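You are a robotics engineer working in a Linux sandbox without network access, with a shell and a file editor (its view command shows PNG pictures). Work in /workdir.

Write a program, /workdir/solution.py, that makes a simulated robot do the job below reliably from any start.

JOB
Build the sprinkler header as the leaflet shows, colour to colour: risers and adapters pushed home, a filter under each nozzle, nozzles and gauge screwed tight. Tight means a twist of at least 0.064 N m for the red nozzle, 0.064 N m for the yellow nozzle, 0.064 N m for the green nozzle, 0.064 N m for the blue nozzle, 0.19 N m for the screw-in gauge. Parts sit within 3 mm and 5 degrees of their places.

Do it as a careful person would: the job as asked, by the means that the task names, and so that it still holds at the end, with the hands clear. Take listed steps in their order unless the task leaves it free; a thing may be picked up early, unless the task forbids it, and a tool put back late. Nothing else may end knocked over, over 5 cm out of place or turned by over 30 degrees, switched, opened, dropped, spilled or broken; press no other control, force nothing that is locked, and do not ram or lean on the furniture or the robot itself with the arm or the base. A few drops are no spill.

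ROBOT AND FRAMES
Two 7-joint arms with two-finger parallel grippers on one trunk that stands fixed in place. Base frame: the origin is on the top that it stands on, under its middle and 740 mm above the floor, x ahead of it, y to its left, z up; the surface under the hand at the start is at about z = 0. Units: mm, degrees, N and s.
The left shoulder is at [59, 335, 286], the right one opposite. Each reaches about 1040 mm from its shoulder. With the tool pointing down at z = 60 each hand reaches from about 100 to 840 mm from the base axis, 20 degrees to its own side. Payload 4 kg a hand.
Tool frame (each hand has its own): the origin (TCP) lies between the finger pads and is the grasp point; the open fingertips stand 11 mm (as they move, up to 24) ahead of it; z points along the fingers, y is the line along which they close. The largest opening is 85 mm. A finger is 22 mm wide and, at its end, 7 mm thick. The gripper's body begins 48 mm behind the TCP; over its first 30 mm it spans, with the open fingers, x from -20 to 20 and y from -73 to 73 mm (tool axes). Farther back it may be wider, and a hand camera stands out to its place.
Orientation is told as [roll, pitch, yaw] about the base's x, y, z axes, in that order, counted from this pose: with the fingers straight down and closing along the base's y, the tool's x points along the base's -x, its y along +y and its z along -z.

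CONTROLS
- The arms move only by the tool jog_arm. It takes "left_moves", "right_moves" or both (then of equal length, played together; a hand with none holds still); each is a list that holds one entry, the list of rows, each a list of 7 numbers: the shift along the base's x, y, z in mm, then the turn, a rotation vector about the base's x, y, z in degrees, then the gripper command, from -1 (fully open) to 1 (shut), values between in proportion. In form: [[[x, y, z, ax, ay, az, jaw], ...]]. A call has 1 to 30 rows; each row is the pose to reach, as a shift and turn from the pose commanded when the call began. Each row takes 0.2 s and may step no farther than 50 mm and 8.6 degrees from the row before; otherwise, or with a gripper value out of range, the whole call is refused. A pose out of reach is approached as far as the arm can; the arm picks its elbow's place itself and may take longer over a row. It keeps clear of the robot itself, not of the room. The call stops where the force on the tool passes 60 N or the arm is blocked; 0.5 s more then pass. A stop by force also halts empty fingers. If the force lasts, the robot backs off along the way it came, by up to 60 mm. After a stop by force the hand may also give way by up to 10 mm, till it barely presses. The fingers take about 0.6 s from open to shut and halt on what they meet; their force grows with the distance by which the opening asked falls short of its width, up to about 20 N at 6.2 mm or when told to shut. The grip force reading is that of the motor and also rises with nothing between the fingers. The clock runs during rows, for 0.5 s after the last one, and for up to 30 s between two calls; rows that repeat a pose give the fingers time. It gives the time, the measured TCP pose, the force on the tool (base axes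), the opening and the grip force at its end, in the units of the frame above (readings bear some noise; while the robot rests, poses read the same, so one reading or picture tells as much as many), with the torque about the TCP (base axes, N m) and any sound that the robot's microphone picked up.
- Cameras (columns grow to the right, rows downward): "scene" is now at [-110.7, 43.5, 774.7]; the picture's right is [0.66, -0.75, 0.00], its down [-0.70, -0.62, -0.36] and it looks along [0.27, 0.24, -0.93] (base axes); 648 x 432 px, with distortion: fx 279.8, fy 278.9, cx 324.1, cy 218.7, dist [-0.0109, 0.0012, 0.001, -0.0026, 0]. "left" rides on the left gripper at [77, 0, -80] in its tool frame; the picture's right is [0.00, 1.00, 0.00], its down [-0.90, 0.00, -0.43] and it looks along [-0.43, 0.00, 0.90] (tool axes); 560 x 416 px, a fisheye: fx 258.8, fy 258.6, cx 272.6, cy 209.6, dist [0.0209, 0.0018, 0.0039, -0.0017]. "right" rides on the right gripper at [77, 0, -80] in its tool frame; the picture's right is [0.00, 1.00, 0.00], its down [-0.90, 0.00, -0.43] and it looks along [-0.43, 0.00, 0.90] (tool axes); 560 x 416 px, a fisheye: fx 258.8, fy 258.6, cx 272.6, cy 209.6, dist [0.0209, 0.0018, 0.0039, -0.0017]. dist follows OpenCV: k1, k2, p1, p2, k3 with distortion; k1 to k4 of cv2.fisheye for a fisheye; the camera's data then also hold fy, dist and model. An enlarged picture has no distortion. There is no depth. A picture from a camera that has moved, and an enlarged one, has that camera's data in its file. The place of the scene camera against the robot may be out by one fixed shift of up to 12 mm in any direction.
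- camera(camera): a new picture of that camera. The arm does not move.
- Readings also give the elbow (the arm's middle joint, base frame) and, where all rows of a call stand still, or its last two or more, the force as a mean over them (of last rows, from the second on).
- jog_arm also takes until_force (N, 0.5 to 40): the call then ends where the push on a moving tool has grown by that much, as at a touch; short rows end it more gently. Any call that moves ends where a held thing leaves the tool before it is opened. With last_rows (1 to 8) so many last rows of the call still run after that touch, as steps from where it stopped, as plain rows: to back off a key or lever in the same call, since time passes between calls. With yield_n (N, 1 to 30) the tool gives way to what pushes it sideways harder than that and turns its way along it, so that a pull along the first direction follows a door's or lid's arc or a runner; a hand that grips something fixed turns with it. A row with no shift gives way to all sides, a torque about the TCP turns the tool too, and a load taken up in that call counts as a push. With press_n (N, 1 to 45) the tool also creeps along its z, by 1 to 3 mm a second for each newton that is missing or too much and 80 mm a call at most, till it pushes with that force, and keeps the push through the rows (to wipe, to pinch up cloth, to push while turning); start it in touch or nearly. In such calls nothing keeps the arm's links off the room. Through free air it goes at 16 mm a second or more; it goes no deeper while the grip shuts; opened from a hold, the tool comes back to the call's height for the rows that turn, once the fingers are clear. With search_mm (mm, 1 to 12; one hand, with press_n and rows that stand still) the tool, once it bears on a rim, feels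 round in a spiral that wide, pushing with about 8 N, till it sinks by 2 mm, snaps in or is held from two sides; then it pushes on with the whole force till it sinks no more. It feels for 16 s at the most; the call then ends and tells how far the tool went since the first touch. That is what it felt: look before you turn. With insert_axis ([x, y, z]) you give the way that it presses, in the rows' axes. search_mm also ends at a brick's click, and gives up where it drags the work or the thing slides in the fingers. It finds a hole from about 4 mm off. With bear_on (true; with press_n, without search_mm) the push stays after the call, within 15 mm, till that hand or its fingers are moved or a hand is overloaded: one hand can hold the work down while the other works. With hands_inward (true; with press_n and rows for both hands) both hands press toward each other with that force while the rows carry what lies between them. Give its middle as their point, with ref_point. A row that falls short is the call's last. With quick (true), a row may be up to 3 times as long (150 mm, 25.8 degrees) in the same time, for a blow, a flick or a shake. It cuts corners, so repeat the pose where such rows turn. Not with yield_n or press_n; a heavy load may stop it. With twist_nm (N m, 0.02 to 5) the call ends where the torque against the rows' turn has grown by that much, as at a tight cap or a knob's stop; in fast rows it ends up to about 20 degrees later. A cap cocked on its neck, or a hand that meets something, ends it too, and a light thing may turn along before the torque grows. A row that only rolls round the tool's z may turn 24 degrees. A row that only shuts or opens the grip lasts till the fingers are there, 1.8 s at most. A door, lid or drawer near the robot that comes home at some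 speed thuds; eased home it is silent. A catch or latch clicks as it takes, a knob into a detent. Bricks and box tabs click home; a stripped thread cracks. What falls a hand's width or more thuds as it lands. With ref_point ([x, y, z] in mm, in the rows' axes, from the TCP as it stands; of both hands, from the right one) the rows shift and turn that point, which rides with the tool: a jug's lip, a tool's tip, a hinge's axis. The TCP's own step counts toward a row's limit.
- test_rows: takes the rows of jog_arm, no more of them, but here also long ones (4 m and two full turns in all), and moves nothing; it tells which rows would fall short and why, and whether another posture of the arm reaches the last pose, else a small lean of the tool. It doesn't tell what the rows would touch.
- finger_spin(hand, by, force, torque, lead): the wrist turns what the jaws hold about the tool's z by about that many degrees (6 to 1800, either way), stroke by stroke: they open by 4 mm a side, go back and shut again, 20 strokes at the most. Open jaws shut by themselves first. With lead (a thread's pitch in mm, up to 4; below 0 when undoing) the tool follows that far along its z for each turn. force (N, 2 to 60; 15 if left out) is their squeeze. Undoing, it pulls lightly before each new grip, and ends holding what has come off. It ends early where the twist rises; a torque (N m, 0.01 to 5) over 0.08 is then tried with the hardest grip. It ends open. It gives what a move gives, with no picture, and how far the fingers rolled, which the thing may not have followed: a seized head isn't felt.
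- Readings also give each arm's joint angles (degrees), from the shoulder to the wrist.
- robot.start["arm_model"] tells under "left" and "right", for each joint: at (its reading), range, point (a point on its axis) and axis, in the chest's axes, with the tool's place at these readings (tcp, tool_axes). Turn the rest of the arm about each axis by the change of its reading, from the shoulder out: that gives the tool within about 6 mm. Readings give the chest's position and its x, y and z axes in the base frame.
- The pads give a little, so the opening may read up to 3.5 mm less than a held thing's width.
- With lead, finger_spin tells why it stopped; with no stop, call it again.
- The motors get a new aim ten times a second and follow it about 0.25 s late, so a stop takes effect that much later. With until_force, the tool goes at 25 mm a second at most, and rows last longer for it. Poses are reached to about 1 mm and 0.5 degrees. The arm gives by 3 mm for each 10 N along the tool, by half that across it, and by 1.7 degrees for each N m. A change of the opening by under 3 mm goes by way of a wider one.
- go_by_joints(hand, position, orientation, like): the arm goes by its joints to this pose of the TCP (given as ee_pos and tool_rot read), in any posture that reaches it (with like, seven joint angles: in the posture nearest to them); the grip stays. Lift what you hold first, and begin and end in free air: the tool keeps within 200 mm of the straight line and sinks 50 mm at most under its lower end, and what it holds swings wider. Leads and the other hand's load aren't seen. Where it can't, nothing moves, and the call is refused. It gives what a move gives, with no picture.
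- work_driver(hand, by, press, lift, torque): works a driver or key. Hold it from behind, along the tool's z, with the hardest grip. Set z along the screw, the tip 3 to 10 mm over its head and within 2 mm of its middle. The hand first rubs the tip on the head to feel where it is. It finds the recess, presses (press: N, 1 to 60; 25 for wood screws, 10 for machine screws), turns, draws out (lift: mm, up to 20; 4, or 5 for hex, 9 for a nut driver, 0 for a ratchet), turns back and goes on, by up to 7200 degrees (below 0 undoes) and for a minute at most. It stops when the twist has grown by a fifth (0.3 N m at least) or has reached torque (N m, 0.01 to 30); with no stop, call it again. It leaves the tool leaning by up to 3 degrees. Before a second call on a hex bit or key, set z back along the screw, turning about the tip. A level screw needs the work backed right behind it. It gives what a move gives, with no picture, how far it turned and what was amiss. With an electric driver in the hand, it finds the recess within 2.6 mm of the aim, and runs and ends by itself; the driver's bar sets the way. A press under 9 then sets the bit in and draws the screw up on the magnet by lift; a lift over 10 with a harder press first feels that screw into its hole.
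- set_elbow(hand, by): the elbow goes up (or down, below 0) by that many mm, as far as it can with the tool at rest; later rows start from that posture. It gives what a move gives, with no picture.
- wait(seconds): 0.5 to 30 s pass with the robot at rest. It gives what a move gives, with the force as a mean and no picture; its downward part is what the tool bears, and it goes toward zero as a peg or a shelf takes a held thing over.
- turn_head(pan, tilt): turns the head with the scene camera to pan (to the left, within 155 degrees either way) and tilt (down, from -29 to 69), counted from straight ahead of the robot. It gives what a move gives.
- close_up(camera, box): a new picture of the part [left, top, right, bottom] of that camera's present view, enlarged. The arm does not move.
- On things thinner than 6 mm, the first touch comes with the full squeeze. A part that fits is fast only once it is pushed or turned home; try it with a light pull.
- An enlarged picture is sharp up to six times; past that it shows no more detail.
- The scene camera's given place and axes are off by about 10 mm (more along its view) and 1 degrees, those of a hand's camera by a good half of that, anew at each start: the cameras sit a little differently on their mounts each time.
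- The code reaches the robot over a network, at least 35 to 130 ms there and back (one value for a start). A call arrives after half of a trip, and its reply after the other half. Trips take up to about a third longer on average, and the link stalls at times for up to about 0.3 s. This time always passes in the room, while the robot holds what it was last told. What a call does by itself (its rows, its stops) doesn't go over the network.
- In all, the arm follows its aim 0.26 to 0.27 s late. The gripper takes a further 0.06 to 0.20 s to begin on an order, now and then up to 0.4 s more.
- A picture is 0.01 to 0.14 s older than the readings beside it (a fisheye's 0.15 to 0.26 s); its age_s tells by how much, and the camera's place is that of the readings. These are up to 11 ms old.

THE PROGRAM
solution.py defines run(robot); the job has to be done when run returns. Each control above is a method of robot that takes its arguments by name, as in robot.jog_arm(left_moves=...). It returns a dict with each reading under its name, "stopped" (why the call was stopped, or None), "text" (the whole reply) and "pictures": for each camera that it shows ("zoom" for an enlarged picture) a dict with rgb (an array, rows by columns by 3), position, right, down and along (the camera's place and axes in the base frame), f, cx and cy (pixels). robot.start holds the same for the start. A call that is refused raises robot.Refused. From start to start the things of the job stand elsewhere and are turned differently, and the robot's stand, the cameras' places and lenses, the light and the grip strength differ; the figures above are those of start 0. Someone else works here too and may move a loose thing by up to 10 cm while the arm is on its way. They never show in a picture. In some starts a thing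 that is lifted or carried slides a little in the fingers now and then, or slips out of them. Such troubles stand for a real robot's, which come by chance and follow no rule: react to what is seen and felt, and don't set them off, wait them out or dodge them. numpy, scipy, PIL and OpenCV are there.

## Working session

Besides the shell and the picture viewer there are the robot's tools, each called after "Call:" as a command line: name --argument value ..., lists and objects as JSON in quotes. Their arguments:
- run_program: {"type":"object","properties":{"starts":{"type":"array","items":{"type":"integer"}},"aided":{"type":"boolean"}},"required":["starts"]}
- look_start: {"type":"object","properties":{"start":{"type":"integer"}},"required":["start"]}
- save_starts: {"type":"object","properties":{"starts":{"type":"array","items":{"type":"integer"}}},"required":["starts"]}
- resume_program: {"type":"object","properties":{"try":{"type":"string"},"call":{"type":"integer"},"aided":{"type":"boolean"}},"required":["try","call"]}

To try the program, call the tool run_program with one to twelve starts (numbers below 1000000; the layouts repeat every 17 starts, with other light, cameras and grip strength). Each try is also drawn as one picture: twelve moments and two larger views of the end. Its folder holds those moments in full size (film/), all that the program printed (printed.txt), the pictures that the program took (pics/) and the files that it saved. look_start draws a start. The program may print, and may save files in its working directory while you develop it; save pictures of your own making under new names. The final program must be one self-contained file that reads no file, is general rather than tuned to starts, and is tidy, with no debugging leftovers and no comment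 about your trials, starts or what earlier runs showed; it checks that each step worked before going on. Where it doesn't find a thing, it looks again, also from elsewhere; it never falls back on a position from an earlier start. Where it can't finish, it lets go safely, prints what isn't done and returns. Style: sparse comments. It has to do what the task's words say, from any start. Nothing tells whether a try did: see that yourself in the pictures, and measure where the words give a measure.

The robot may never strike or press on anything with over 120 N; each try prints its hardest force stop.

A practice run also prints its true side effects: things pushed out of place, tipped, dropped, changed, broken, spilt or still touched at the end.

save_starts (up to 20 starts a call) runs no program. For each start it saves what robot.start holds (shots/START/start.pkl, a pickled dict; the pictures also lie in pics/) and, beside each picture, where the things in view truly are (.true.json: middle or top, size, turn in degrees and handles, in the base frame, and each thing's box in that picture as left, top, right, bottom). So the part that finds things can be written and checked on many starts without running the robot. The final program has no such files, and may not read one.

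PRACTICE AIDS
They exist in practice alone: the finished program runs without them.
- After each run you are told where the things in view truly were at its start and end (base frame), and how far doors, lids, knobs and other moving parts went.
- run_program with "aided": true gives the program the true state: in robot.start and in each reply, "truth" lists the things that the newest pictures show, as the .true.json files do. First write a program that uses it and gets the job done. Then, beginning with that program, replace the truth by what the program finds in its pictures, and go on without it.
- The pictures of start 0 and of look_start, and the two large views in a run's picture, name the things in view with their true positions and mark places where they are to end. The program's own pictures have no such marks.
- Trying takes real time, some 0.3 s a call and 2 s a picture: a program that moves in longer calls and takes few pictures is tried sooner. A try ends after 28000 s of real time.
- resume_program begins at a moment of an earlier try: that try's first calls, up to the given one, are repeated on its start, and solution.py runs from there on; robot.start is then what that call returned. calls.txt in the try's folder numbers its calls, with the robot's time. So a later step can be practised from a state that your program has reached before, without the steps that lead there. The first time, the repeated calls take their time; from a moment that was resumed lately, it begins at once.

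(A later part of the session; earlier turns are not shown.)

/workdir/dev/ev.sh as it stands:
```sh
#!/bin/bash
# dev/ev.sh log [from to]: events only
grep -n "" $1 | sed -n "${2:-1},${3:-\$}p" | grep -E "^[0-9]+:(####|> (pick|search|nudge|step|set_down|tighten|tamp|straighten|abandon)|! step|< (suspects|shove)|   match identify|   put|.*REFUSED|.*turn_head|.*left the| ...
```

```bash
cd /workdir; cat dev/src/45_bench.py; cat dev/tail.py dev/drops.py
```

```text
# ---------------------------------------------------------------- the bench

STEPS = [('gauge', None, 0)] + [(name, None if name == 'filter' else colour, i + 1)
                                for name in ('riser', 'adapter', 'filter', 'nozzle') for i, colour in enumerate(ORDER)]
# what is kept free for the job to the right: from where it begins, seen from the manifold; half width and height
NEIGHBOURS = ((-60, -510, 40, 50), (40, -590, 60, 130))


def seat_heights():
    heights, tops = {}, 5 * [OUTLET_TOP]
    for name, colour, outlet in STEPS:
        heights[name, outlet] = tops[outlet] - KINDS[name].overlap
        tops[outlet] = heights[name, outlet] + shape_of(name, colour).length
    return heights, tops


SEAT_HEIGHTS, FULL_HEIGHTS = seat_heights()


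def rack_blocks(holes, name):
    middle, size, bearing = cv2.minAreaRect(
        np.float32([hole[:2] for hole in holes if np.median(np.linalg.norm(holes - hole, axis=1)) < 110] or [holes[0][:2]]))
    margins = np.array([27.0, 27.0] if name == 'riser' else [22.0, 27.0])[np.argsort(size)]
    for radius in (margins.min(), 4.0):
        corners = np.c_[cv2.boxPoints((middle, size + 2 * (margins - radius), bearing)), np.zeros(4)]
        yield from ((a, b, radius, RACK_TOP) for a, b in zip(corners, np.roll(corners, 1, 0)))


class Bench:
    """What is known of the manifold, the parts and the things round them; the robot stands on the `posts`."""

    def __init__(self, middle, bearing, posts):
        self.middle, self.bearing, self.posts = middle, bearing, posts
        self.loose = [Part(name, colour) for name, colour, _ in STEPS]
        self.stacks = [[] for _ in range(5)]
        self.holes, self.racks = {'riser': [], 'filter': []}, []
        self.strips = np.arange(-700.0, 701, 50)
        self.depths = np.full(len(self.strips), 110.0)

    @property
    def tops(self):
        return [stack[-1].top[2] if stack else OUTLET_TOP for stack in self.stacks]

    def mouth(self, outlet):
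        """The shape and the foot of what the next part goes on."""
        if self.stacks[outlet]:
            return self.stacks[outlet][-1].crown, self.stacks[outlet][-1].foot
        return SOCKET if outlet else PORT, outlets(self.middle, self.bearing)[outlet]

    def seat(self, name, outlet):
        return at_height(outlets(self.middle, self.bearing)[outlet], SEAT_HEIGHTS[name, outlet])

    def loose_part(self, name, colour):
        return next(part for part in self.loose if (part.name, part.colour) == (name, colour))

    def mount(self, part, outlet):
        part.foot, part.axis, part.lost = self.seat(part.name, outlet) + part.kind.thread * UP, UP, False
        self.stacks[outlet].append(part)

    def lose(self, part):
        part.lost, part.home, part.tight, part.turned = True, False, False, 0.0
        self.loose.insert(0, part)

    def bounds(self, points):
        """The room left to the leaflets, which lean back, and to the walls."""
        x, y, z = (points - self.middle).T
        depth = np.where(z < 310, np.interp(y, self.strips, self.depths) + 0.35 * z, 440)
        return min((depth - x).min(), 685 - y.max())

    @property
    def neighbours(self):
        return [(self.middle + [x, y, 0], self.middle + [x, -900, 0], *size) for x, y, *size in NEIGHBOURS]

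    def manifold(self, tops, but=None):
        along, places = heading(self.bearing), outlets(self.middle, self.bearing)
        return [(self.middle - 182 * along, self.middle + 214 * along, 17, 48)] + [
            (place, place, 22 if i == 0 and top > OUTLET_TOP else 14, top)
            for i, (place, top) in enumerate(zip(places, tops)) if i != but]

    def blocks(self, but=None, finished=False, loose=True, blind=False):
        """All in the way but for one part or outlet; `blind` allows for tall parts anywhere."""
        blocks = self.neighbours + self.manifold(FULL_HEIGHTS if finished else self.tops, but)
        if loose:
            blocks += self.racks + [block for part in self.loose if part is not but and not part.lost for block in part.blocks()]
        if blind:
            blocks.append((self.middle, self.middle, 2000, 135))
        return Blocks(blocks, self.bounds)

    def likenesses(self, part):
        """The known things that may be mistaken for the part."""
        others = [other for other in sum(self.stacks, self.loose) if not other.lost and part.colour in (None, other.colour)]
        blocks = [block for other in others for block in other.blocks()]
        return Blocks(blocks + self.neighbours + ([] if part.colour else self.manifold(self.tops)), self.bounds)

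    def free_spots(self, part, room, count):
        """Places to put the part on: first those near it that have this much room and are handy to an arm."""
        blocks, chosen = self.blocks(but=part), []
        spots = self.middle + [[x, y, 0] for x in range(-230, 201, 20) for y in range(-340, 601, 20) if x < -80 or y > 300]
        rooms = np.array([blocks.gap(spot[None], enough=room) for spot in spots])
        reaches = np.linalg.norm(spots[:, None] - self.posts, axis=2)
        awkward = np.maximum(2 * room - reaches.min(1), 0) + np.maximum(np.abs(reaches[:, 1:] - 480).min(1) - 110, 0)
        for i in np.argsort(np.linalg.norm(spots - part.foot, axis=1) + 8 * (room - rooms) + 5 * awkward):
            if rooms[i] > 0.6 * room and all(np.linalg.norm(spots[i] - other) > 0.7 * room for other in chosen):
                chosen.append(spots[i])
        return chosen[:count]

    def stands_for(self, part):
        return [(spot, UP) for spot in self.free_spots(part, 70, 24)]

    def beds_for(self, part):
        return [part.laid(spot, bearing) for spot in self.free_spots(part, 110, 6) for bearing in range(0, 360, 30)]

    def measure_depths(self, views):
        """How far the bare bench reaches behind the manifold, strip by strip."""
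        xs = np.arange(100.0, 260, 5)
        y, x = np.meshgrid((self.strips[:, None] + np.arange(-20, 21, 10)).ravel(), xs, indexing='ij')
        points = self.middle + np.dstack([x, y, 0 * x])
        bare = np.max([lookup(view.paints['bench'], view.project(points)) * view.shows(points) for view in views], 0)
        bare = bare.reshape(len(self.strips), -1, len(xs)).mean(1)
        self.depths = cv2.erode(np.maximum(xs[np.cumsum(bare - 0.4, 1).argmax(1)] - 5, 100), np.ones((3, 1))).ravel()

    def spans(self, point):
        return point[0] > self.middle[0] - 345 and -620 < point[1] - self.middle[1] < 710 and self.bounds(point[None]) > -25

    def over_rack(self, point):
        """How far the point is from the nearest rack; below zero over it."""
        return Blocks(self.racks, lambda _: np.inf).gap(at_height(point, 0)[None]) if self.racks else np.inf

    def notice(self, views):
        """Brings the places of the standing loose parts up to date with what the views show."""
        fixtures, sightings = self.blocks(loose=False), []
        for kind, view in itertools.product({str(part): part for part in self.loose}.values(), views):
            spotted = kind.spot(view, lambda point: self.spans(point) and not fixtures.hide(view.eye, point))
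            sightings += [(found, str(kind), np.linalg.norm(view.eye - found.foot))
                          for found in spotted if found.score > kind.kind.sure]
        pending, taken = [part for part in self.loose if part.lost or not part.tilt], []
        for found, kind, distance in sorted(sightings, key=lambda item: item[2] / 500 - item[0].score):
            def apart(point):
                return np.linalg.norm((found.foot - point)[:2])

            alike = [part for part in pending if str(part) == kind]
            if not alike or any(apart(foot) < 18 for foot in taken):
                continue
            part = min(alike, key=lambda part: 20 if part.lost else apart(part.foot))
            if part.lost or apart(part.foot) > 10:
                known = [other for other in self.loose if not other.lost and (other is part or apart(other.middle) < 18)]
                if not all(self.gone(other, views) for other in known):
                    continue
                part.seen_from = np.inf
            if distance < part.seen_from:
                self.put(part, found.foot, found.axis, distance)
            taken.append(found.foot)
            pending.remove(part)

    def gone(self, part, views):
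        others = self.blocks(but=part)
        scores = [match(view, part.shape, part.foot, 4, part.axis).score
                  for view in views if view.shows(part.middle, 30) and not others.hide(view.eye, part.middle)]
        return bool(scores) and max(scores) < 0.5 * part.kind.sure

    def put(self, part, foot, axis, seen_from=200.0):
        if part.foot is None and part.kind.racked and abs(foot[2] - part.kind.racked) < 0.1:
            self.holes['riser' if part.name == 'riser' else 'filter'].append(foot)
            self.racks = [block for name, holes in self.holes.items() if holes for block in rack_blocks(holes, name)]
        part.foot, part.axis, part.seen_from, part.lost = foot, axis, seen_from, False
        x, y, _ = part.middle - self.middle
        beside = np.abs(self.strips - y) < 80
        self.depths[beside] = np.maximum(self.depths[beside], x + part.shape.radius)




# ---- dev logging
import resource, pickle, time, sys, traceback
np.set_printoptions(precision=1, suppress=True, linewidth=250)
_log = open('log.txt', 'w'); _shots = []; _J = {}
def say(*a): print(*a, file=_log, flush=True)
def _f(x):
    if isinstance(x, Match): return f'M({x.foot} ax{np.round(x.axis,2).tolist()} e{x.edge:.2f} p{x.paint:.2f} r{x.ring:.2f} s{x.score:.2f})'
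    if isinstance(x, Plan): return f'Plan({x.cost:.0f} {x.arm.side} {x.hold.part} lean{x.hold.lean:.0f}{"E" * int(x.hold.endwise)} sp{x.spare:.0f} f{x.hold.foot} at{x.position} to{x.target[0]} ax{np.round(x.target[1], 2).tolist()})'
    if isinstance(x, Arm): return x.side
    if isinstance(x, Hold): return f'Hold({x.foot} lean{x.lean:.1f})'
    if isinstance(x, (list, tuple)): return '[' + ' '.join(map(_f, x[:5])) + ']' if len(x) < 6 else f'<{len(x)}>'
    if isinstance(x, View): return 'V'
    if isinstance(x, np.ndarray) and x.ndim > 1: return 'R'
    if isinstance(x, float): return f'{x:.2f}'
    return str(x)
def _wrap(cls, name, enter=True):
    if not hasattr(cls, name): return
    fn = getattr(cls, name)
    def w(self, *a, **k):
        if enter: say(f'> {name}', *map(_f, a), f'cpu{time.process_time():.0f} rss{resource.getrusage(0).ru_maxrss // 1024}')
        try: r = fn(self, *a, **k)
        except Trouble as e: say(f'! {name}: {e}'); raise
        except ValueError: say('! ERROR', traceback.format_exc()); raise
        if r is not None: say(f'< {name}', _f(r))
        return r
    setattr(cls, name, w)
for _n in 'survey search pick check_hold hover lower set_down fit tighten screw step park tamp seen_on recover nudge straighten prepare locate abandon'.split(): _wrap(Job, _n)
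for _n in 'shove_needed find_manifold'.split(): _wrap(Job, _n, False)
_match = match
def match(view, *a, **k):
    m = _match(view, *a, **k)
    if sys._getframe(1).f_code.co_name not in ('spot', '<listcomp>', 'calibrate', 'gone', 'seen', 'refine', '<genexpr>', 'triangulate', 'guesses'): say('   match', _f(m))
    return m
_travel = Space.travel
def _tr(self, *a):
    try: _travel(self, *a)
    except NoWay as e: say('! travel', e, a[0], self.arm.goal); raise
Space.travel = _tr
for _n in ('follow',): _wrap(Hold, _n, False)
_wrap(Part, 'suspects', False)
def _from(cls, name, callers):
    fn = getattr(cls, name)
    def w(self, *a, **k):
        r = fn(self, *a, **k)
        if sys._getframe(1).f_code.co_name in callers: say('   match', name, _f(r))
        return r
    setattr(cls, name, w)
_from(Part, 'refine', ('locate',)); _from(Part, 'identify', ('find', 'locate', 'second_look')); _from(Part, 'propped', ('second_look',))
_seen = Hold.seen
def _s(self, *a):
    r = _seen(self, *a)
    if sys._getframe(1).f_code.co_name == 'pick': say('   seen', _f(self), '->', _f(r))
    return r
Hold.seen = _s
_put = Bench.put
def _pt(self, part, foot, axis, *a):
    if part.lost or np.linalg.norm(foot - part.foot) > 4: say('   put', part, foot, np.round(axis, 2).tolist(), '' if part.lost else f'from {part.foot}')
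    return _put(self, part, foot, axis, *a)
Bench.put = _pt
_cu = Rig.close_up
def _close_up(self, camera, whole, point, radius):
    v = _cu(self, camera, whole, point, radius)
    arm = [a for a in self.arms if a.side == camera]
    _shots.append(dict(n=self.robot.n, caller=sys._getframe(2).f_code.co_name, pic={k: x for k, x in self.robot.last['pictures']['zoom'].items() if k != 'rgb'}, mount=whole.mount, fix=whole.fix, point=point,
                       pose=arm and (arm[0].position, arm[0].axes), hold=arm and arm[0].load and (arm[0].load.foot, arm[0].load.axis), part=_J.get('part'), truth=self.robot.last.get('truth')))
    return v
Rig.close_up = _close_up
_pick = Job.pick
def _p(self, plan): _J['part'] = (plan.hold.part.name, plan.hold.part.colour); return _pick(self, plan)
Job.pick = _p
_search = Job.search
def _se(self, part): _J['part'] = (part.name, part.colour); return _search(self, part)
Job.search = _se
class _Robot:
    def __init__(s, r): s.r = r; s.start = r.start; s.Refused = r.Refused; s.n = 0; s.side = 'left'
    def __getattr__(s, name):
        def call(**k):
            s.n += 1
            try: r = s.last = getattr(s.r, name)(**k)
            except s.Refused as e: say(f'  {s.n} {name} REFUSED {e}', *[np.array(k[x]) for x in ('position', 'orientation', 'like') if x in k]); raise
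            if name == 'turn_head': say(f'  {s.n} turn_head', k, r.get('stopped')); return r
            if name in ('camera', 'close_up'):
                t = ''
                if r.get('truth') and _J.get('part'):
                    nm, col = _J['part']
                    T = r['truth']; T = T['things'] if isinstance(T, dict) else T
                    t = [{k: v for k, v in x.items() if k in ('centre', 'tilt', 'turn', 'yaw')}.values() for x in T if nm in x['name'] and (not col or col in x['name'])]
                say(f'  {s.n} {name} {k["camera"]}', [list(v) for v in t] or ''); return r
            for w in ('heard', 'fingers rolled'):
                if w + ':' in r['text'] and w not in r: say('NOKEY', w, list(r))
            h = s.side = k.get('hand') or ('left' if 'left_moves' in k else 'right' if 'right_moves' in k else s.side)
            rows = k.get(h + '_moves'); o = {a: b for a, b in k.items() if 'moves' not in a and a not in ('hand', 'like', 'position', 'orientation')}
            extra = [l for l in r['text'].split('\n') if any(w in l for w in ('heard', 'rolled', 'went since', 'reach', 'left the', 'slid'))]
            say(f'  {s.n} t{r["time"]:.0f} {h[0]} {name[:4]}', np.array(rows[0][-1]) if rows else '', o or '', '->', np.array(r[h + '_ee_pos']), np.array(r[h + '_tool_rot']).round(), 'F', np.array(r[h + '_ft_force']), 'gap', r[h + '_finger_gap'],
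                'q', np.array(r[h + '_joint angles']).round().astype(int) if name != 'jog_arm' else '', (r['stopped'] or '')[:110], extra or '')
            return r
        return call
_run = run
def run(robot):
    try: _run(_Robot(robot))
    except Exception: say(traceback.format_exc()); print(traceback.format_exc()[-600:])
    pickle.dump(_shots, open('shots.pkl', 'wb'))


# ---- dev: forced drops, no screwing
_rng = {}
_hover = Job.hover
def _hv(self, arm, target, entry=0.0, outlet=None):
    rng = _rng.setdefault('r', np.random.default_rng(int(abs(self.rig.robot.start['head pan, tilt'][0]) * 10) + SALT))
    part = arm.load.part
    if outlet is not None and not getattr(part, 'dropped', 0):
        part.dropped = 1
        if rng.random() < (0.8 if part.name == 'gauge' else 0.42):
            mode = rng.random()
            if mode < 0.45:
                arm.move(arm.aim[0] + rng.uniform(20, 130) * UP)
            else:
                spot = at_height(part.foot + rng.uniform(0.15, 0.9) * (target[0] - part.foot) + rng.normal(0, 12, 3), 0)
                spot[2] = max(self.bench.tops) + rng.uniform(25, 70)
                pose = self.place_pose(arm, arm.load, (spot, UP), self.bench.blocks())
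                if pose: self.go(arm, *pose[1:3], self.bench.blocks())
            say('#### DROP', part, arm.foot)
            arm.opening = arm.gap + 30
            arm.jog([np.r_[rng.normal(0, 3, 3), 0, 0, 0]] * 3)
            arm.grip(0)
            raise Trouble('forced drop')
    return _hover(self, arm, target, entry, outlet)
Job.hover = _hv
Job.screw = lambda *a: None
Job.straighten = lambda *a: None
def _ti(self, part, outlet): part.home = True
Job.tighten = _ti
def _build(self):
    bad = []
    if self.persist(self.survey):
        for step in STEPS:
            if not KINDS[step[0]].racked: self.persist(self.clear_way, *step, tries=4)
        for step in STEPS:
            if self.rig.state['time'] > TMAX: break
            if step[2] not in [b[2] for b in bad] and not self.persist(self.step, *step, tries=5):
                bad.append(step); say('#### FAILED', step)
                if not self.persist(self.empty_hands): self.persist(self.abandon)
    self.persist(self.withdraw)
    return bad
Job.build = _build
SALT, TMAX = 0, 2000
```

```bash
cd /workdir; sed -n 1,330p dev/src/50_job.py
```

```text
# ---------------------------------------------------------------- the job

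# along the manifold, yaw against it, distance
CALIBRATION_VIEWS = ((-70, 0, 170), (0, 0, 290), (-70, 180, 290), (0, 180, 170), (-35, 90, 180), (-70, 130, 280),
                     (0, 50, 180), (-35, 90, 280), (0, 130, 180), (-70, 50, 280))
HOVER = 45.0
EASY = 90.0  # the cost of a plan that is not worth bettering
CLEAR = 0.9  # the score of a match that needs no second look


@dataclass
class Plan:
    cost: float
    arm: Arm
    hold: Hold
    spare: float
    position: np.ndarray
    axes: np.ndarray
    target: tuple


class Job:
    def __init__(self, robot):
        self.rig = Rig(robot)
        self.dice = np.random.default_rng(0)
        self.reserve = 2.0
        self.bench = Bench(*self.find_manifold(), self.rig.posts)

    def find_manifold(self):
        score, middle, bearing = find_manifold(self.rig.scene(), (300, 80), (160, 480), range(0, 360, 5))
        if score < 1.7:
            raise Trouble('the manifold is not to be seen')
        return middle, bearing

    def park(self, arm, blocks):
        """Takes the arm up and out to its own side."""
        y = min(self.bench.middle[1] + 530, 700) if arm.side == 'left' else min(self.bench.middle[1] - 450, -520)
        space = Space(arm, blocks)
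        poses = [([x, y, 400.0], tool_axes(yaw)) for yaw in range(0, 360, 20) for x in (240, 280, 320)]
        pose = space.best_pose(columns(poses), arm.outline())
        if not pose:
            raise Trouble(f'no place of rest for the {arm.side} arm')
        space.travel(*pose[1:3])
        arm.rest, arm.parked = arm.joints, True

    def go(self, arm, position, axes, blocks, lift=0.0):
        other = self.rig.other(arm)
        if not other.parked:
            self.park(other, blocks)
        try:
            Space(arm, blocks).travel(position + lift * UP, axes)
        except NoWay:
            arm.barred.append(arm.solve(position, axes)[0])
            raise

    def go_best(self, arm, choose, blocks, lift=0.0):
        """Goes to the best pose on offer to which there is a way; gives that pose or None."""
        for _ in range(4):
            pose = choose()
            with suppress(NoWay):
                if pose:
                    self.go(arm, *pose[1:3], blocks, lift)
                return pose

    def look(self, arm, point, distance, blocks, **wishes):
        if self.go_best(arm, lambda: Space(arm, blocks).viewpoint(point, distance, **wishes), blocks):
            return arm.picture()

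    def calibrate(self, arm, blocks):
        """Finds how the hand's camera sits, from close-ups of the sockets; gives the manifold's place and the views."""
        bench, close_ups, views = self.bench, [], []
        for along, yaw, distance in CALIBRATION_VIEWS:
            point = bench.middle + along * heading(bench.bearing) + OUTLET_TOP * UP
            whole = self.look(arm, point, distance, blocks, yaws=bench.bearing + yaw + np.array([0, -20, 20]))
            if not whole:
                continue
            views.append(whole)
            places = outlets(*find_manifold(whole, bench.middle, (50, 50), [bench.bearing])[1:])
            for i, top in enumerate(places + OUTLET_TOP * UP):
                if i and whole.shows(top, 30) and angle_between(whole.eye - top, UP) < 45:
                    close_ups.append((self.rig.close_up(arm.side, whole, top, 34), i, places[i]))
            result = len(views) >= 5 and calibrate(close_ups, bench.middle, bench.bearing)
            if result:
                arm.fix = result[0]
                return result[1:], views
        raise Trouble(f'the sockets are not clear to the {arm.side} camera')

    def survey(self):
        """Each hand's camera looks over its side of the bench."""
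        bench, views, places = self.bench, [], []
        scene_middle, blocks = bench.middle, bench.blocks(blind=True)
        arms = self.rig.arms[::1 if bench.middle[1] > 0 else -1]
        self.park(arms[1], blocks)
        for arm in arms:
            wide = [self.look(arm, bench.middle + arm.mirror * point, 330, blocks) for point in ([-50, 300, 30], [-80, 70, 30])]
            place, near = self.calibrate(arm, blocks)
            places.append(place)
            for view in filter(None, wide + near):
                view.correct(arm.fix)
                views.append(view)
            self.park(arm, blocks)
        bench.middle, bench.bearing = (np.mean(values, 0) for values in zip(*places))
        scene = self.rig.scene()
        scene.correct(np.r_[(bench.middle - scene_middle) @ scene.axes, 0, 0, 0])
        bench.measure_depths(views + [scene])
        bench.notice(views)

    def search(self, part):
        """Looks all over the bench, starting where the part was last."""
        bench, decoys = self.bench, []
        last = bench.middle if part.foot is None else part.foot
        points = [bench.middle + [x, y, 0] + self.dice.uniform(-30, 30, 3)
                  for x in (-230, -80, 70) for y in range(-450, 601, 150)]
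        for point in [last] + sorted(points, key=lambda point: np.linalg.norm(point - last)):
            for arm in sorted(self.rig.arms, key=lambda arm: arm.parked):
                view = self.look(arm, at_height(point, 20), 280, bench.blocks(blind=True))
                if view:
                    if self.find(arm, view, part, decoys):
                        return
                    break
        raise Trouble(f'the {part} is nowhere to be seen')

    def find(self, arm, view, part, decoys):
        """Takes a closer look at what may be the part in the view; gives whether it was found."""
        bench, sightings = self.bench, []
        bench.notice([view])
        part.lost = True
        known = bench.likenesses(part)

        def wanted(point):
            return (bench.spans(point) and not known.hide(view.eye, point) and not self.rig.hides(view.eye, point)
                    and all(capsule_gaps(decoy[None], view.eye[None], point[None], 10.0) > 0 for decoy in decoys))

        for point in part.suspects(view, wanted, bench.over_rack)[:3]:
            near = arm.close_up(point, part.mark + 25)
            sightings.append((part.identify(near, point, bench.over_rack), near))
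            if sightings[-1][0].score > CLEAR:
                break
        for found, near in sorted(sightings, key=lambda sighting: -sighting[0].score)[:2]:
            if (0.15 if part.colour else 0.4) < found.score <= CLEAR:
                found = self.second_look(arm, part, near, found)
                decoys.append(part.mark_of(found))
            if found.score > (0.55 if part.colour else 0.7) and known.gap(part.mark_of(found)[None]) > -5:
                bench.put(part, found.foot, found.axis)
                return True
        return False

    def second_look(self, arm, part, first, found):
        """Checks a doubtful match from another side; the part may lean on something."""
        bench, mark = self.bench, part.mark_of(found)
        if not self.look(arm, mark + 15 * UP, 220, bench.blocks(blind=True), screen=bench.blocks(), unlike=first):
            return found
        second = arm.close_up(mark + 15 * UP, part.mark + 45)
        propped = part.propped([first, second], mark)
        resting = part.identify(second, part.mark_of(propped), bench.over_rack)
        agree = np.linalg.norm(part.mark_of(resting) - part.mark_of(propped)) < 6
        return resting if agree and resting.score > 0.8 * propped.score else propped

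    def place_pose(self, arm, hold, target, blocks, since=None, reserve=0.0, limit=np.inf, screwing=False, extra=0.0):
        poses = hold.poses(*target)
        extra = extra + tilt_cost(np.degrees(np.arccos(np.clip(-poses[1][:, 2, 2], -1, 1))))
        if screwing:
            joints = arm.solve(*poses)[0]
            extra += 0.3 * np.maximum(np.abs(joints[:, 6] + 60 * arm.mirror[1]) - 70, 0)
            extra += 0.5 * np.maximum(np.abs(joints[:, 3] - 88) - 28, 0)
        return Space(arm, blocks, reserve).best_pose(poses, hand_points(hold.width + SPARE_OPENING), extra,
                                                     since=since, rise=HOVER + 20, limit=limit)

    def plan(self, part, targets, outlet=None, finished=False, limit=np.inf, onward=None):
        """The cheapest way to take the part and give it one of the targets' feet and axes; or None.

        Earlier targets are preferred, and only those count from which there is a way `onward`.
        """
        @lru_cache(maxsize=None)
        def leads_on(i):
            before, (part.foot, part.axis) = (part.foot, part.axis), targets[i]
            found = not onward or onward()
            part.foot, part.axis = before
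            return found

        round_part, round_foot = self.bench.blocks(part, finished), self.bench.blocks(part if outlet is None else outlet)
        best, floor = None, part.ground(part.foot, part.axis) + 1.1
        threaded, dead_ends = bool(part.kind.thread and outlet is not None), set()
        for (cost, hold, spare), arm in itertools.product(grasps(part), self.rig.arms):
            cost += 15 * arm.parked + 20 * (threaded and not hold.centred)
            to_come = 5 + tilt_cost(hold.lean) * (targets[0][1] is UP)
            if cost + to_come >= limit or not hold.serves(targets[0][1]):
                continue
            pick = Space(arm, round_part, self.reserve).best_pose(
                hold.poses(part.foot, part.axis), hand_points(hold.width + spare),
                least=-0.5, floor=floor, rise=70, limit=limit - cost - to_come)
            for i, target in enumerate(targets if pick else ()):
                spent = cost + pick[0] + 30 * i / len(targets)
                place = spent + to_come < limit and i not in dead_ends and self.place_pose(
                    arm, hold, target, round_foot, pick[3], max(self.reserve, 0), limit - spent, threaded)
                if place and not leads_on(i):
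                    dead_ends.add(i)
                elif place:
                    limit = spent + place[0]
                    best = Plan(limit, arm, hold, spare, *pick[1:3], target)
        return best

    def prepare(self, part, outlet, finished=False):
        """Stands the part up, or aside, till there is a plan for fitting it; gives that plan or None.

        With the other columns taken as `finished`, a part is also moved for the sake of a much easier plan.
        """
        bench = self.bench

        def fitting(limit):
            return self.plan(part, [(bench.seat(part.name, outlet), UP)], outlet, finished, limit)

        def raising(limit):
            return self.plan(part, [(at_height(part.middle, 0), UP)], limit=limit)

        for _ in range(6):
            if part.lost:
                self.search(part)
            self.swing_mast(part)
            direct, plan = not part.tilt and fitting(np.inf), None
            for ease in (EASY, EASY + 50, np.inf):
                if not plan and direct and (direct.cost < ease + 20 or not finished):
                    return direct
                plan = plan or self.plan(part, bench.stands_for(part), onward=lambda: fitting(ease))
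            if part.tilt and (not plan or plan.cost > EASY + 130):
                beds, limit = bench.beds_for(part), plan.cost - 60 if plan else np.inf
                plan = (self.plan(part, beds, limit=limit, onward=lambda: raising(EASY + 90)) or plan
                        or self.plan(part, beds, onward=lambda: raising(np.inf)))
            if plan:
                self.pick(plan)
                self.set_down(plan.arm, plan.target)
            elif not (self.make_room(part) or part.tilt and self.nudge(part)):
                return None

    def make_room(self, part):
        """Stands aside a neighbour that keeps the fingers from the part; gives whether there was one."""
        bench = self.bench
        gaps = {other: Blocks(part.blocks(), bench.bounds).gap(other.foot[None], enough=60) for other in bench.loose
                if other is not part and not other.lost and not other.tilt and not other.kind.racked}
        near = sorted((other for other in gaps if gaps[other] < 60), key=gaps.get)
        for other in near:
            other.lost = True
        helps = near and self.plan(part, [(part.foot, part.axis)])
        for other in near:
            other.lost = False
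        for other in near if helps else ():
            plan = self.plan(other, bench.stands_for(other))
            if plan:
                self.pick(plan)
                self.set_down(plan.arm, plan.target)
                return True
        return False

    def swing_mast(self, part):
        """The bracket at the mast's foot turns with the head; it is swung away from a part beside it."""
        bearing = bearing_of(part.middle)
        if np.hypot(*part.middle[:2]) < 140 and abs(bearing - self.rig.pan) < 55:
            self.withdraw()
            self.rig.turn_head(bearing - np.copysign(75, bearing))

    def shove_needed(self, part, way):
        """How far a fallen part is free to go this way, but no farther than it takes to grip it; and whether that does."""
        blocks, foot, free, enough = self.bench.blocks(part), part.foot, 0, False
        line = np.linspace(part.foot, part.top, 8) * [1, 1, 0]
        least = min(blocks.gap(line), part.shape.radius) - 1
        for distance in (15, 28, 42, 56, 70, 90):
            if enough or blocks.gap(line + distance * way) < least:
                break
            free, part.foot = distance, foot + (distance - 6) * way
            enough = self.plan(part, [(part.foot, part.axis)])
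        part.foot = foot
        return free, bool(enough)

    def nudge(self, part):
        """Rolls or drags a fallen part out of a tight spot, under the shut fingertips; gives whether it could try."""
        blocks, options = self.bench.blocks(part), []
        radius, side = part.shape.radius, heading(bearing_of(part.axis) + 90)
        low, high = np.array([band[:2] for band in part.shape.bands if band[2] > radius - 0.5]).ravel()[[0, -1]]
        for quarter in range(4):
            bearing, rolls = bearing_of(part.axis) + 90 * quarter, quarter % 2
            way = heading(bearing)
            distance, enough = self.shove_needed(part, way)
            cost = 2 * distance * (1 + rolls) if enough else 500 + self.dice.uniform(0, 200)
            for length, tilt, arm, along, across in itertools.product(
                    {distance, 15} if distance else (), TILTS[2:-2], self.rig.arms, (low + 3, high - 3), (-1, 0, 1)):
                if across and tilt:
                    continue
                drag = way * (min(2 * length, 1.7 * radius + (8 - 8 * across * side @ way) * (not tilt)) if rolls else length)
                touch = part.foot + along * part.axis + radius * (UP - 0.4 * rolls * bool(tilt) * way) + 7 * across * side
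                axes = tool_axes(bearing + np.array([0, 180]) if rolls else bearing + YAWS[::6], tilt)
                positions = np.array([touch - each @ fingertip(each) for each in axes])
                space = Space(arm, blocks, min(self.reserve, 0))
                first = space.best_pose((positions, axes), hand_points(0), rise=70)
                last = first and space.best_pose((first[1][None] + drag, first[2][None]), hand_points(0), rise=70)
                if last:
                    strain = max(first[0], last[0]) + 0.3 * abs(tilt) + 2 * (distance - np.linalg.norm(drag) / (1 + rolls))
                    options.append((cost + strain, arm, *first[1:3], drag))
        if not options:
            return False
        _, arm, position, axes, drag = min(options, key=lambda option: option[0])
        arm.grip(0)
        self.go(arm, position, axes, self.bench.blocks(), 100 - position[2])
        part.lost = True
        arm.move(position + 8 * UP, step=10, until_force=5)
        arm.trim(position + 8 * UP)
        if arm.press(12, 1.5):
            arm.jog([np.r_[drag, 0, 0, 0] * min(p, 1) for p in np.arange(0, 1.2, 0.05)], press_n=3, insert_axis=[0, 0, -1])
        arm.move(at_height(arm.aim[0], 100), step=10)
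        return True

    def locate(self, arm, part):
        """Measures the part's place from where the hand is."""
        foot = part.foot
        self.bench.notice([arm.picture()])
        if np.linalg.norm(part.foot - foot) > 15:
            raise Trouble(f'the {part} has been moved')
        view = arm.close_up(part.middle if part.tilt else part.top - 12 * UP, 45 + 0.2 * part.tilt)
        found = part.refine(view, part.foot, part.axis, 10)
        if not part.tilt and part.kind.sure / 2 < found.score < 1.2 * part.kind.sure:
            found = ranked([found, part.identify(view, part.mark_of(found), self.bench.over_rack)])[0]
        if found.score < 0.65 * part.kind.sure or angle_between(found.axis, part.axis) > 30:
            part.lost = True
            raise Trouble(f'the {part} is not as it was')
        self.bench.put(part, found.foot, found.axis, 120)

    def pick(self, plan):
        bench, arm, hold, part = self.bench, plan.arm, plan.hold, plan.hold.part
        bearing, others = bearing_of(part.axis), bench.blocks(part)
        lowest = (plan.position + hand_points(40) @ plan.axes.T)[:, 2].min()
        rise = (max(66, *(block[3] + 20 for block in part.blocks())) - lowest) * UP
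```

```bash
cd /workdir; sed -n 331,640p dev/src/50_job.py
```

```text
        eye = plan.position + rise + plan.axes @ arm.camera_at
        mark = part.mark_of(part)
        arm.grip(hold.width + plan.spare)
        aside = others.hide(eye, mark, 3) and self.look(arm, mark, 170, bench.blocks(), screen=others)
        if aside:
            self.locate(arm, part)
        self.go(arm, plan.position, plan.axes, bench.blocks(), rise[2])
        if not aside:
            self.locate(arm, part)
        axes = turn((bearing_of(part.axis) - bearing) * (0 < part.tilt < 180) * UP) @ plan.axes
        position = part.foot + hold.along * part.axis - axes @ hold.pinch
        if bench.blocks(part).gap(position + arm.outline() @ axes.T, 1) < min(self.reserve, 0) - 1.5:
            raise Trouble(f'something is in the way beside the {part}')
        arm.move(position + rise, axes, settle=1)
        arm.trim(position + rise)
        if not arm.slide(arm.aim[0] - rise + 3 * UP, step=5, until_force=8):
            arm.trim(position)
            arm.grip(0)
        if arm.opening or not hold.fits(arm.gap):
            part.lost = True
            raise Trouble(f'the fingers missed the {part}')
        bench.loose.remove(part)
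        arm.load = hold
        if not hold.endwise:
            hold = arm.load = replace(hold, foot=(part.foot - arm.position) @ arm.axes * [1, 0, 1],
                                      axis=unit(part.axis @ arm.axes * [1, 0, 1]))
            found, hold = hold.seen(arm.view_load(), arm.position, arm.axes, part.looks(part.foot, part.axis), 4)
            if found.edge > 0.3:
                arm.load = hold
        arm.move(arm.aim[0] + 25 * UP, step=8, settle=0)

    def check_hold(self, arm):
        """Measures how the part sits in the fingers; gives whether that is still much as it was."""
        before = arm.load
        if not arm.holding:
            raise Trouble(f'the {before.part} has slipped out')
        if not before.endwise:
            found, hold = before.follow(arm.view_load(), arm.position, arm.axes)
            if found.edge > 0.3:
                arm.load = hold
        return np.linalg.norm(arm.load.foot - before.foot) < 5 and abs(arm.load.lean - before.lean) < 5

    def hover(self, arm, target, entry=0.0, outlet=None):
        """Brings the held part over the target; gives the tool's position and axes that put it there."""
        part, blocks = arm.load.part, self.bench.blocks(outlet)
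        screwing = part.kind.thread and outlet is not None
        for _ in range(3):
            pose = self.go_best(arm, lambda: self.place_pose(arm, arm.load, target, blocks, screwing=screwing),
                                self.bench.blocks(), max(entry + HOVER, 66 - target[0][2]))
            if not pose:
                raise Trouble(f'no room to put the {part} down')
            if self.check_hold(arm):
                return min(zip(*arm.load.poses(*target)), key=lambda each: np.abs(each[1] - pose[2]).sum())
        raise Trouble(f'the {part} keeps sliding in the fingers')

    def lower(self, arm, position, axes, entry=0.0, short=2.5):
        """Lowers the held part through an opening, which it meets `entry` over the position, till at most `short` of it."""
        foot = position + axes @ arm.load.foot
        arm.move(position + (entry + 5) * UP, axes, step=10)
        arm.trim(foot + (entry + 5) * UP, arm.load.foot)
        arm.press(entry + 11, 4)
        if entry and arm.holding and arm.foot[2] > foot[2] + short:
            arm.jog(np.zeros((2, 6)), press_n=10, search_mm=4, insert_axis=[0, 0, -1])
            if arm.foot[2] > foot[2] + short:
                raise Trouble(f'the {arm.load.part} is caught on the rim')
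        if not arm.holding:
            raise Trouble(f'the {arm.load.part} has slipped out')

    def let_go(self, arm, width):
        arm.load = None
        arm.grip(width + SPARE_OPENING)
        arm.move(arm.aim[0] + 45 * UP, step=15)

    def set_down(self, arm, target):
        self.lower(arm, *self.hover(arm, target))
        part = arm.load.part
        self.bench.loose.insert(0, part)
        self.bench.put(part, *target)
        part.lost = bool(part.tilt)
        self.let_go(arm, arm.load.width)

    def fit(self, arm, outlet):
        bench, part, kind = self.bench, arm.load.part, arm.load.part.kind
        seat, entry = bench.seat(part.name, outlet), kind.overlap - kind.thread
        position, axes = self.hover(arm, (seat + kind.thread * UP, UP), entry, outlet)
        shape, below = bench.mouth(outlet)
        found = match(arm.close_up(below + shape.length * UP, 35), shape, below, 8)
        offset = found.foot - below if max(found.edge, found.ring) > 0.35 else 0
        self.lower(arm, position + offset, axes, entry, entry - 2.5 if kind.snaps else 2.5)
        if bench.stacks[outlet]:
            arm.trim(at_height(seat, arm.foot[2]), arm.load.foot)
        hold, arm.load = arm.load, None
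        bench.mount(part, outlet)
        if kind.snaps:
            arm.press((arm.position + arm.axes @ hold.foot - seat)[2] + 9, 22)
            part.home = self.rig.heard('snap')
            arm.move(arm.position)
        elif not kind.thread:
            part.home = (arm.position + arm.axes @ hold.foot - seat)[2] < 2
        elif hold.centred:
            self.screw(arm, part, outlet, 720)
        self.let_go(arm, kind.width)

    def reach_over(self, part, outlet, opening, leans, screwing=False, extra=0.0):
        """Brings a hand over a part that stands on an outlet; gives the arm and the position that grips it."""
        options = []
        for arm, lean in itertools.product(self.rig.arms, leans):
            pose = self.place_pose(arm, Hold.by_top(part, lean), (part.foot, UP), self.bench.blocks(outlet),
                                   screwing=screwing, extra=extra)
            if pose:
                options.append((pose[0] + 20 * arm.parked + 10 * abs(lean), arm, *pose[1:3]))
        if not options:
            raise Trouble(f'the {part} cannot be reached')
        _, arm, position, axes = min(options, key=lambda option: option[0])
        arm.grip(opening)
        self.go(arm, position, axes, self.bench.blocks(), HOVER)
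        return arm, position

    def grip_top(self, part, outlet, **preference):
        arm, position = self.reach_over(part, outlet, part.kind.width + SPARE_OPENING, (0, 2, -2, 4, -4), **preference)
        arm.move(position, step=5, until_force=8)
        arm.trim(position)
        arm.grip(0)
        return arm

    def screw(self, arm, part, outlet, degrees):
        stop, rolled = arm.spin(degrees, part.kind.torque * (1 if degrees > 0 else 3))
        part.turned = max(part.turned + np.sign(degrees) * rolled, 0)
        part.tight = degrees > 0 and 'torque asked' in (stop or '')
        part.foot = self.bench.seat(part.name, outlet) + max(part.kind.thread - LEAD * part.turned / 360, 0) * UP

    def tighten(self, part, outlet):
        """Screws the part on in spells; a push before each keeps the column under it home."""
        for _ in range(5):
            if not part.tight:
                arm = self.grip_top(part, outlet, screwing=True)
                arm.press(9, min(part.kind.push, 18))
                arm.move(arm.position)
                self.screw(arm, part, outlet, 720)
                self.let_go(arm, part.kind.width)
        part.foot = self.bench.seat(part.name, outlet)
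        part.home = self.tamp(part, outlet) and part.tight
        if part.tight and not part.home:
            arm = self.grip_top(part, outlet, screwing=True)
            self.screw(arm, part, outlet, -min(part.turned + 60, 720))
            self.let_go(arm, part.kind.width)

    def tamp(self, part, outlet):
        """Pushes on the part's top with the shut fingertips; gives whether it is down."""
        arm, _ = self.reach_over(part, outlet, 0, (0, 10, -10, 20, -20, 30))
        tip = fingertip(arm.axes)
        arm.move(part.top + 18 * UP - arm.aim[1] @ tip)
        arm.trim(part.top + 18 * UP, tip)
        arm.press(32, part.kind.push)
        miss = (arm.position + arm.axes @ tip - part.top)[2]
        arm.move(arm.aim[0] + 30 * UP)
        return abs(miss) < 2.5

    def straighten(self, part, outlet):
        """Takes up the play of a column by shutting the fingers on its top, along the way that it leans."""
        for _ in range(4):
            off = self.sight(part, outlet).foot - part.foot
            if np.linalg.norm(off) < 1.1:
                return
            across = np.abs(np.cos(np.radians(YAWS - bearing_of(off))))
            self.let_go(self.grip_top(part, outlet, extra=50 * across), part.kind.width)
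        if np.linalg.norm(off) > 2.5:
            raise Trouble(f'the column under the {part} leans')

    def seen_on(self, part, outlet):
        """The part's match on its outlet, as seen by the hand at work or else from several sides; or None."""
        foot = self.bench.seat(part.name, outlet) if part.lost else part.foot
        top = foot + part.shape.length * UP
        arm = min(self.rig.arms, key=lambda arm: arm.parked)
        for yaw in (None, 0, 120, 240):
            if yaw is None or self.look(arm, top, 170, self.bench.blocks(), yaws=range(yaw, yaw + 120, 15)):
                found = match(arm.close_up(top, 40), part.crown, foot, 8)
                if found.score > 0.6:
                    return found

    def sight(self, part, outlet):
        found = self.seen_on(part, outlet)
        if not found:
            self.bench.lose(self.bench.stacks[outlet].pop())
            raise Trouble(f'the {part} did not stay on')
        return found

    def fell_in(self, part, outlet):
        """Whether a part that was lost over its outlet stands there."""
        if not part.lost or part.foot is None:
            return False
        return np.hypot(*(part.foot - self.bench.seat(part.name, outlet))[:2]) < 20 and self.seen_on(part, outlet)

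    def clear_way(self, name, colour, outlet):
        """A part that would be hard to take from between the finished columns is stood aside first."""
        self.empty_hands()
        self.prepare(self.bench.loose_part(name, colour), outlet, finished=True)

    def step(self, name, colour, outlet):
        self.empty_hands()
        bench, stack = self.bench, self.bench.stacks[outlet]
        if not stack or stack[-1].name != name:
            part = bench.loose_part(name, colour)
            if self.fell_in(part, outlet):
                bench.loose.remove(part)
                bench.mount(part, outlet)
            else:
                plan = self.prepare(part, outlet)
                if not plan:
                    part.lost, self.reserve = True, max(self.reserve - 3, -7)
                    raise Trouble(f'the {part} cannot be reached')
                self.pick(plan)
                self.fit(plan.arm, outlet)
        part = stack[-1]
        self.sight(part, outlet)
        if not part.home:
            if part.kind.thread:
                self.tighten(part, outlet)
            else:
                part.home = self.tamp(part, outlet)
            self.sight(part, outlet)
            if not part.home:
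                raise Trouble(f'the {part} is not home')
        if name == 'nozzle':
            self.straighten(part, outlet)

    def recover(self):
        """Takes note of what has left the fingers, and frees them of anything that they do not carry."""
        for arm in self.rig.arms:
            if arm.load and not arm.holding:
                arm.load.part.foot = at_height(arm.foot, 0)
                self.bench.lose(arm.load.part)
                arm.load = None
            elif not arm.parked and arm.goal is not None:
                arm.shunned.append(arm.goal)
            if not arm.load and not arm.parked and not arm.opening:
                arm.grip(arm.gap + SPARE_OPENING)

    def empty_hands(self):
        bench = self.bench
        for arm in self.rig.arms:
            if arm.load:
                targets = bench.stands_for(arm.load.part)[:15] + bench.beds_for(arm.load.part)
                poses = [arm.load.serves(target[1]) and self.place_pose(arm, arm.load, target, bench.blocks())
                         for target in targets]
                if not any(poses):
                    raise Trouble(f'no place for the {arm.load.part}')
                costs = [pose[0] + i + 80 * (i >= 15) if pose else np.inf for i, pose in enumerate(poses)]
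                self.set_down(arm, targets[np.argmin(costs)])

    def abandon(self):
        """Lowers whatever is still held till it touches, and lets it go."""
        for arm in self.rig.arms:
            if arm.load:
                arm.slide(at_height(arm.aim[0], 0), step=5, until_force=4)
                self.let_go(arm, arm.load.width)

    def withdraw(self):
        for arm in self.rig.arms:
            if not arm.parked:
                self.park(arm, self.bench.blocks())

    def persist(self, action, *arguments, tries=3):
        """Repeats an action till it goes through; gives whether it did."""
        self.reserve = 2.0
        for arm in self.rig.arms:
            arm.shunned, arm.barred = [], []
        for _ in range(tries):
            try:
                action(*arguments)
                return True
            except (Trouble, ValueError, self.rig.robot.Refused) as trouble:
                print(f'Setback: {trouble}.')
                self.recover()
        return False

    def build(self):
        """Gives the steps that are left undone."""
        steps = list(STEPS)
        if self.persist(self.survey):
            for step in STEPS:
                if not KINDS[step[0]].racked:
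                    self.persist(self.clear_way, *step, tries=4)
            while steps and self.persist(self.step, *steps[0], tries=10):
                steps.pop(0)
        if not self.persist(self.empty_hands):
            self.persist(self.abandon)
        self.persist(self.withdraw)
        return steps


def run(robot):
    try:
        undone = Job(robot).build()
    except Trouble as trouble:
        print(f'Cannot begin: {trouble}.')
        undone = STEPS
    if undone:
        print('Not done:', ', '.join(f'{ORDER[outlet - 1]} {name}' if outlet else name for name, _, outlet in undone))
    else:
        print('The header is built.')
```

```bash
cd /workdir; cat dev/shots.py dev/offline.py; cat /tmp/v2.py; ls runs/023_start0 | head; ls runs/023_start0/pics | sed -n 1,6p; W=170 dev/ev.sh runs/023_start0/log.txt 160 205 | head -50
```

```text
exec(open('/workdir/dev/data.py').read())
def shots(run):
    S=pickle.load(open(f'/workdir/runs/{run}/shots.pkl','rb')); fs=sorted(glob.glob(f'/workdir/runs/{run}/pics/*zoom*.png'),key=lambda f:int(os.path.basename(f).split('_')[0]))
    assert len(fs)==len(S),(len(fs),len(S))
    for s,f in zip(S,fs):
        w=type('W',(),{'mount':s['mount']})(); s['file']=f
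        s['view']=View({**s['pic'],'rgb':cv2.imread(f)[:,:,::-1].copy()},s['fix'],w)
        T=s['truth'] or []; T=T['things'] if isinstance(T,dict) else T; s['truth']=T
    return S
exec(open('/workdir/dev/data.py').read())
import time
class Mock:
    def __init__(s,n): s.start=pickle.load(open(f'/workdir/shots/{n}/start.pkl','rb'))
    def camera(s,camera): return s.start
def world(n):
    j=Job.__new__(Job); j.reserve=2.; j.dice=np.random.default_rng(0); j.rig=Rig(Mock(n)); b=j.bench=Bench(np.array([250. if M[n][0]<272 else 300.,80 if n==13 else round((M[n][1]-80)/50)*50+80,0.]),90.,j.rig.posts); b.depths[:]=110
    fs=[np.array(x[1]) for x in LAY[n] if x[0]=='fs']; k=0
    for p in b.loose:
        if p.name=='gauge':
            c=np.mean(fs,0); a=[x[2] for x in LAY[n] if x[0]=='fs'][0]; f=c+76.6*heading(a+90)
        elif p.name=='filter': f=fs[k]; k+=1
        elif n==8 and p.name=='riser' and p.colour in('red','green'): f=[158,412] if p.colour=='red' else [168,471]
        else: f=[np.array(x[1]) for x in LAY[n] if x[0]==p.colour[0]+p.name[0]][0]
        b.put(p,at_height(f,p.kind.racked),UP)
    for a in j.rig.arms:
        y=min(b.middle[1]+530,700) if a.side=='left' else min(b.middle[1]-450,-520)
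        q=[a.solve(np.array([280,y,400.]),tool_axes(w)) for w in (180,)][0][0]; a.rest=q; a.parked=True
        j.rig.state[a.side+'_joint angles']=q
    return j
def desc(pl):
    h=pl.hold; t=angle_between(pl.axes[:,2],-UP)
    return f'{pl.arm.side[0]}'+('E' if h.endwise else f'{h.lean:+.0f}' if abs(h.lean)>1 else '')+('t' if pl.spare<10 else '')+(f'({pl.cost:.0f})' if pl.cost>70 else '')
def fake(j,out):
    """moves happen by magic, but the route is checked"""
    def pick(pl): out.append(desc(pl)); j._p=pl
    def set_down(arm,t):
        pl=j._p; p=pl.hold.part; p.foot,p.axis=t; out[-1]+='>'+('L' if p.tilt else 'S')+str((p.middle-j.bench.middle)[:2].round().astype(int))
    j.pick,j.set_down=pick,set_down
    def th(pan): j.rig.pan=pan; out.append(f'pan{pan:.0f}')
    j.rig.turn_head=th; j.go=lambda *a: None; j.search=lambda p: setattr(p,'lost',False); nudge=j.nudge
    def nd(p):
        for a in j.rig.arms:
            a.aim=(np.zeros(3),np.eye(3)); a.grip=a.move=a.trim=lambda *x,**k: None; a.press=lambda *x: True
            def jog(rows,a=a,**k):
                d=rows[-1][:3]; along=(d@p.axis)*at_height(p.axis,0); p.foot=p.foot+along+(d-along)/2; out.append(f'N{a.side[0]}{d[:2].round()}')
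            a.jog=jog
        return nudge(p)
    j.nudge=nd
def why(j,p,top=6):
    import collections
    b=j.bench; B=b.blocks(p); C=collections.Counter(); rows=[]
    for (cost,hold,spare),arm in itertools.product(grasps(p),j.rig.arms):
        P,A=hold.poses(p.foot,p.axis); S=Space(arm,B); q,m=arm.solve(P,A); m=np.minimum(m,arm.solve(P+70*UP,A)[1]); pts=hand_points(hold.width+spare)
        for i in range(0,len(P),1 if len(P)<20 else 2):
            if (P[i]+pts@A[i].T)[:,2].min()<2.1: C['floor']+=1; continue
            be=S.bench_room(P[i],A[i],pts,2,0)
            if be<-6: C['bench']+=1; continue
            if m[i]<-15: C['ik']+=1; continue
            ro=S.robot_room(q[i],P[i],A[i],pts)
            rows.append((min(be-1.5,m[i]-2,ro-10),arm.side[0],'E' if hold.endwise else round(hold.lean),round(hold.along),spare,'tilt',round(angle_between(A[i][:,2],-UP)),'bench',round(be,1),'ik',round(m[i]),'robot',round(ro),q[i].round().astype(int)))
    print(dict(C),len(rows),'ok',sum(r[0]>0 for r in rows))
    for r in sorted(rows,key=lambda r:-r[0])[:top]: print('   ',*r[1:])

if os.environ.get('V'):
    _plan=Job.plan
    def plan(self,part,targets,*a,**k):
        t=time.time(); r=_plan(self,part,targets,*a,**k)
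        if len(targets)>1: print('    plan',len(targets),r and desc(r),round(time.time()-t),flush=True)
        return r
    Job.plan=plan
def plot(j,p,path='/tmp/m.png'):
    im=np.full((700,1400,3),255,np.uint8); c=p.middle
    def P(x): return (int(700-(x[1]-c[1])*2),int(350-(x[0]-c[0])*2))
    B=j.bench.blocks(p)
    for a,b,r,t in zip(*B.outlines,B.tops): cv2.line(im,P(a),P(b),(200,200,200) if t<55 else (120,120,120),int(r*4))
    for a,b,r,t in p.blocks(): cv2.line(im,P(a),P(b),(0,0,255),int(r*4))
    for a in j.rig.arms: cv2.circle(im,P(a.shoulder),92,(255,0,0),2)
    cv2.circle(im,P([0,0]),96,(255,0,0),2)
    return im
exec(open('/workdir/dev/shots.py').read())
ims=[]
for a in sys.argv[1:]:
    run,n=a.split(':'); S=shots(run); s=[s for s in S if s['n']==int(n)][0]; ims.append(s['view'].rgb[:,:,::-1].copy()); print(ims[-1].shape)
mont(ims,3)
calls.txt
film
film.png
log.txt
pics
printed.txt
shots.pkl
solution.py
000_left.json
000_left.png
000_right.json
000_right.png
000_scene.json
000_scene.png
160:> pick Plan(50 right yellow nozzle lean0 sp14 at[260.2 274.3 31.3] to[210.4 329.6 0. ]) cpu74
180:> set_down right [[210.4 329.6 0. ] [0. 0. 1.]] cpu78
194: put yellow nozzle [210.4 329.6 0. ] [0.0, 0.0, 1.0] from [260.7 277.5 -0. ]
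202:> step gauge None 0 cpu84
205:> pick Plan(51 left gauge lean0 sp14 at[214.2 -91.4 67. ] to[300.5 369.6 52. ]) cpu84
```

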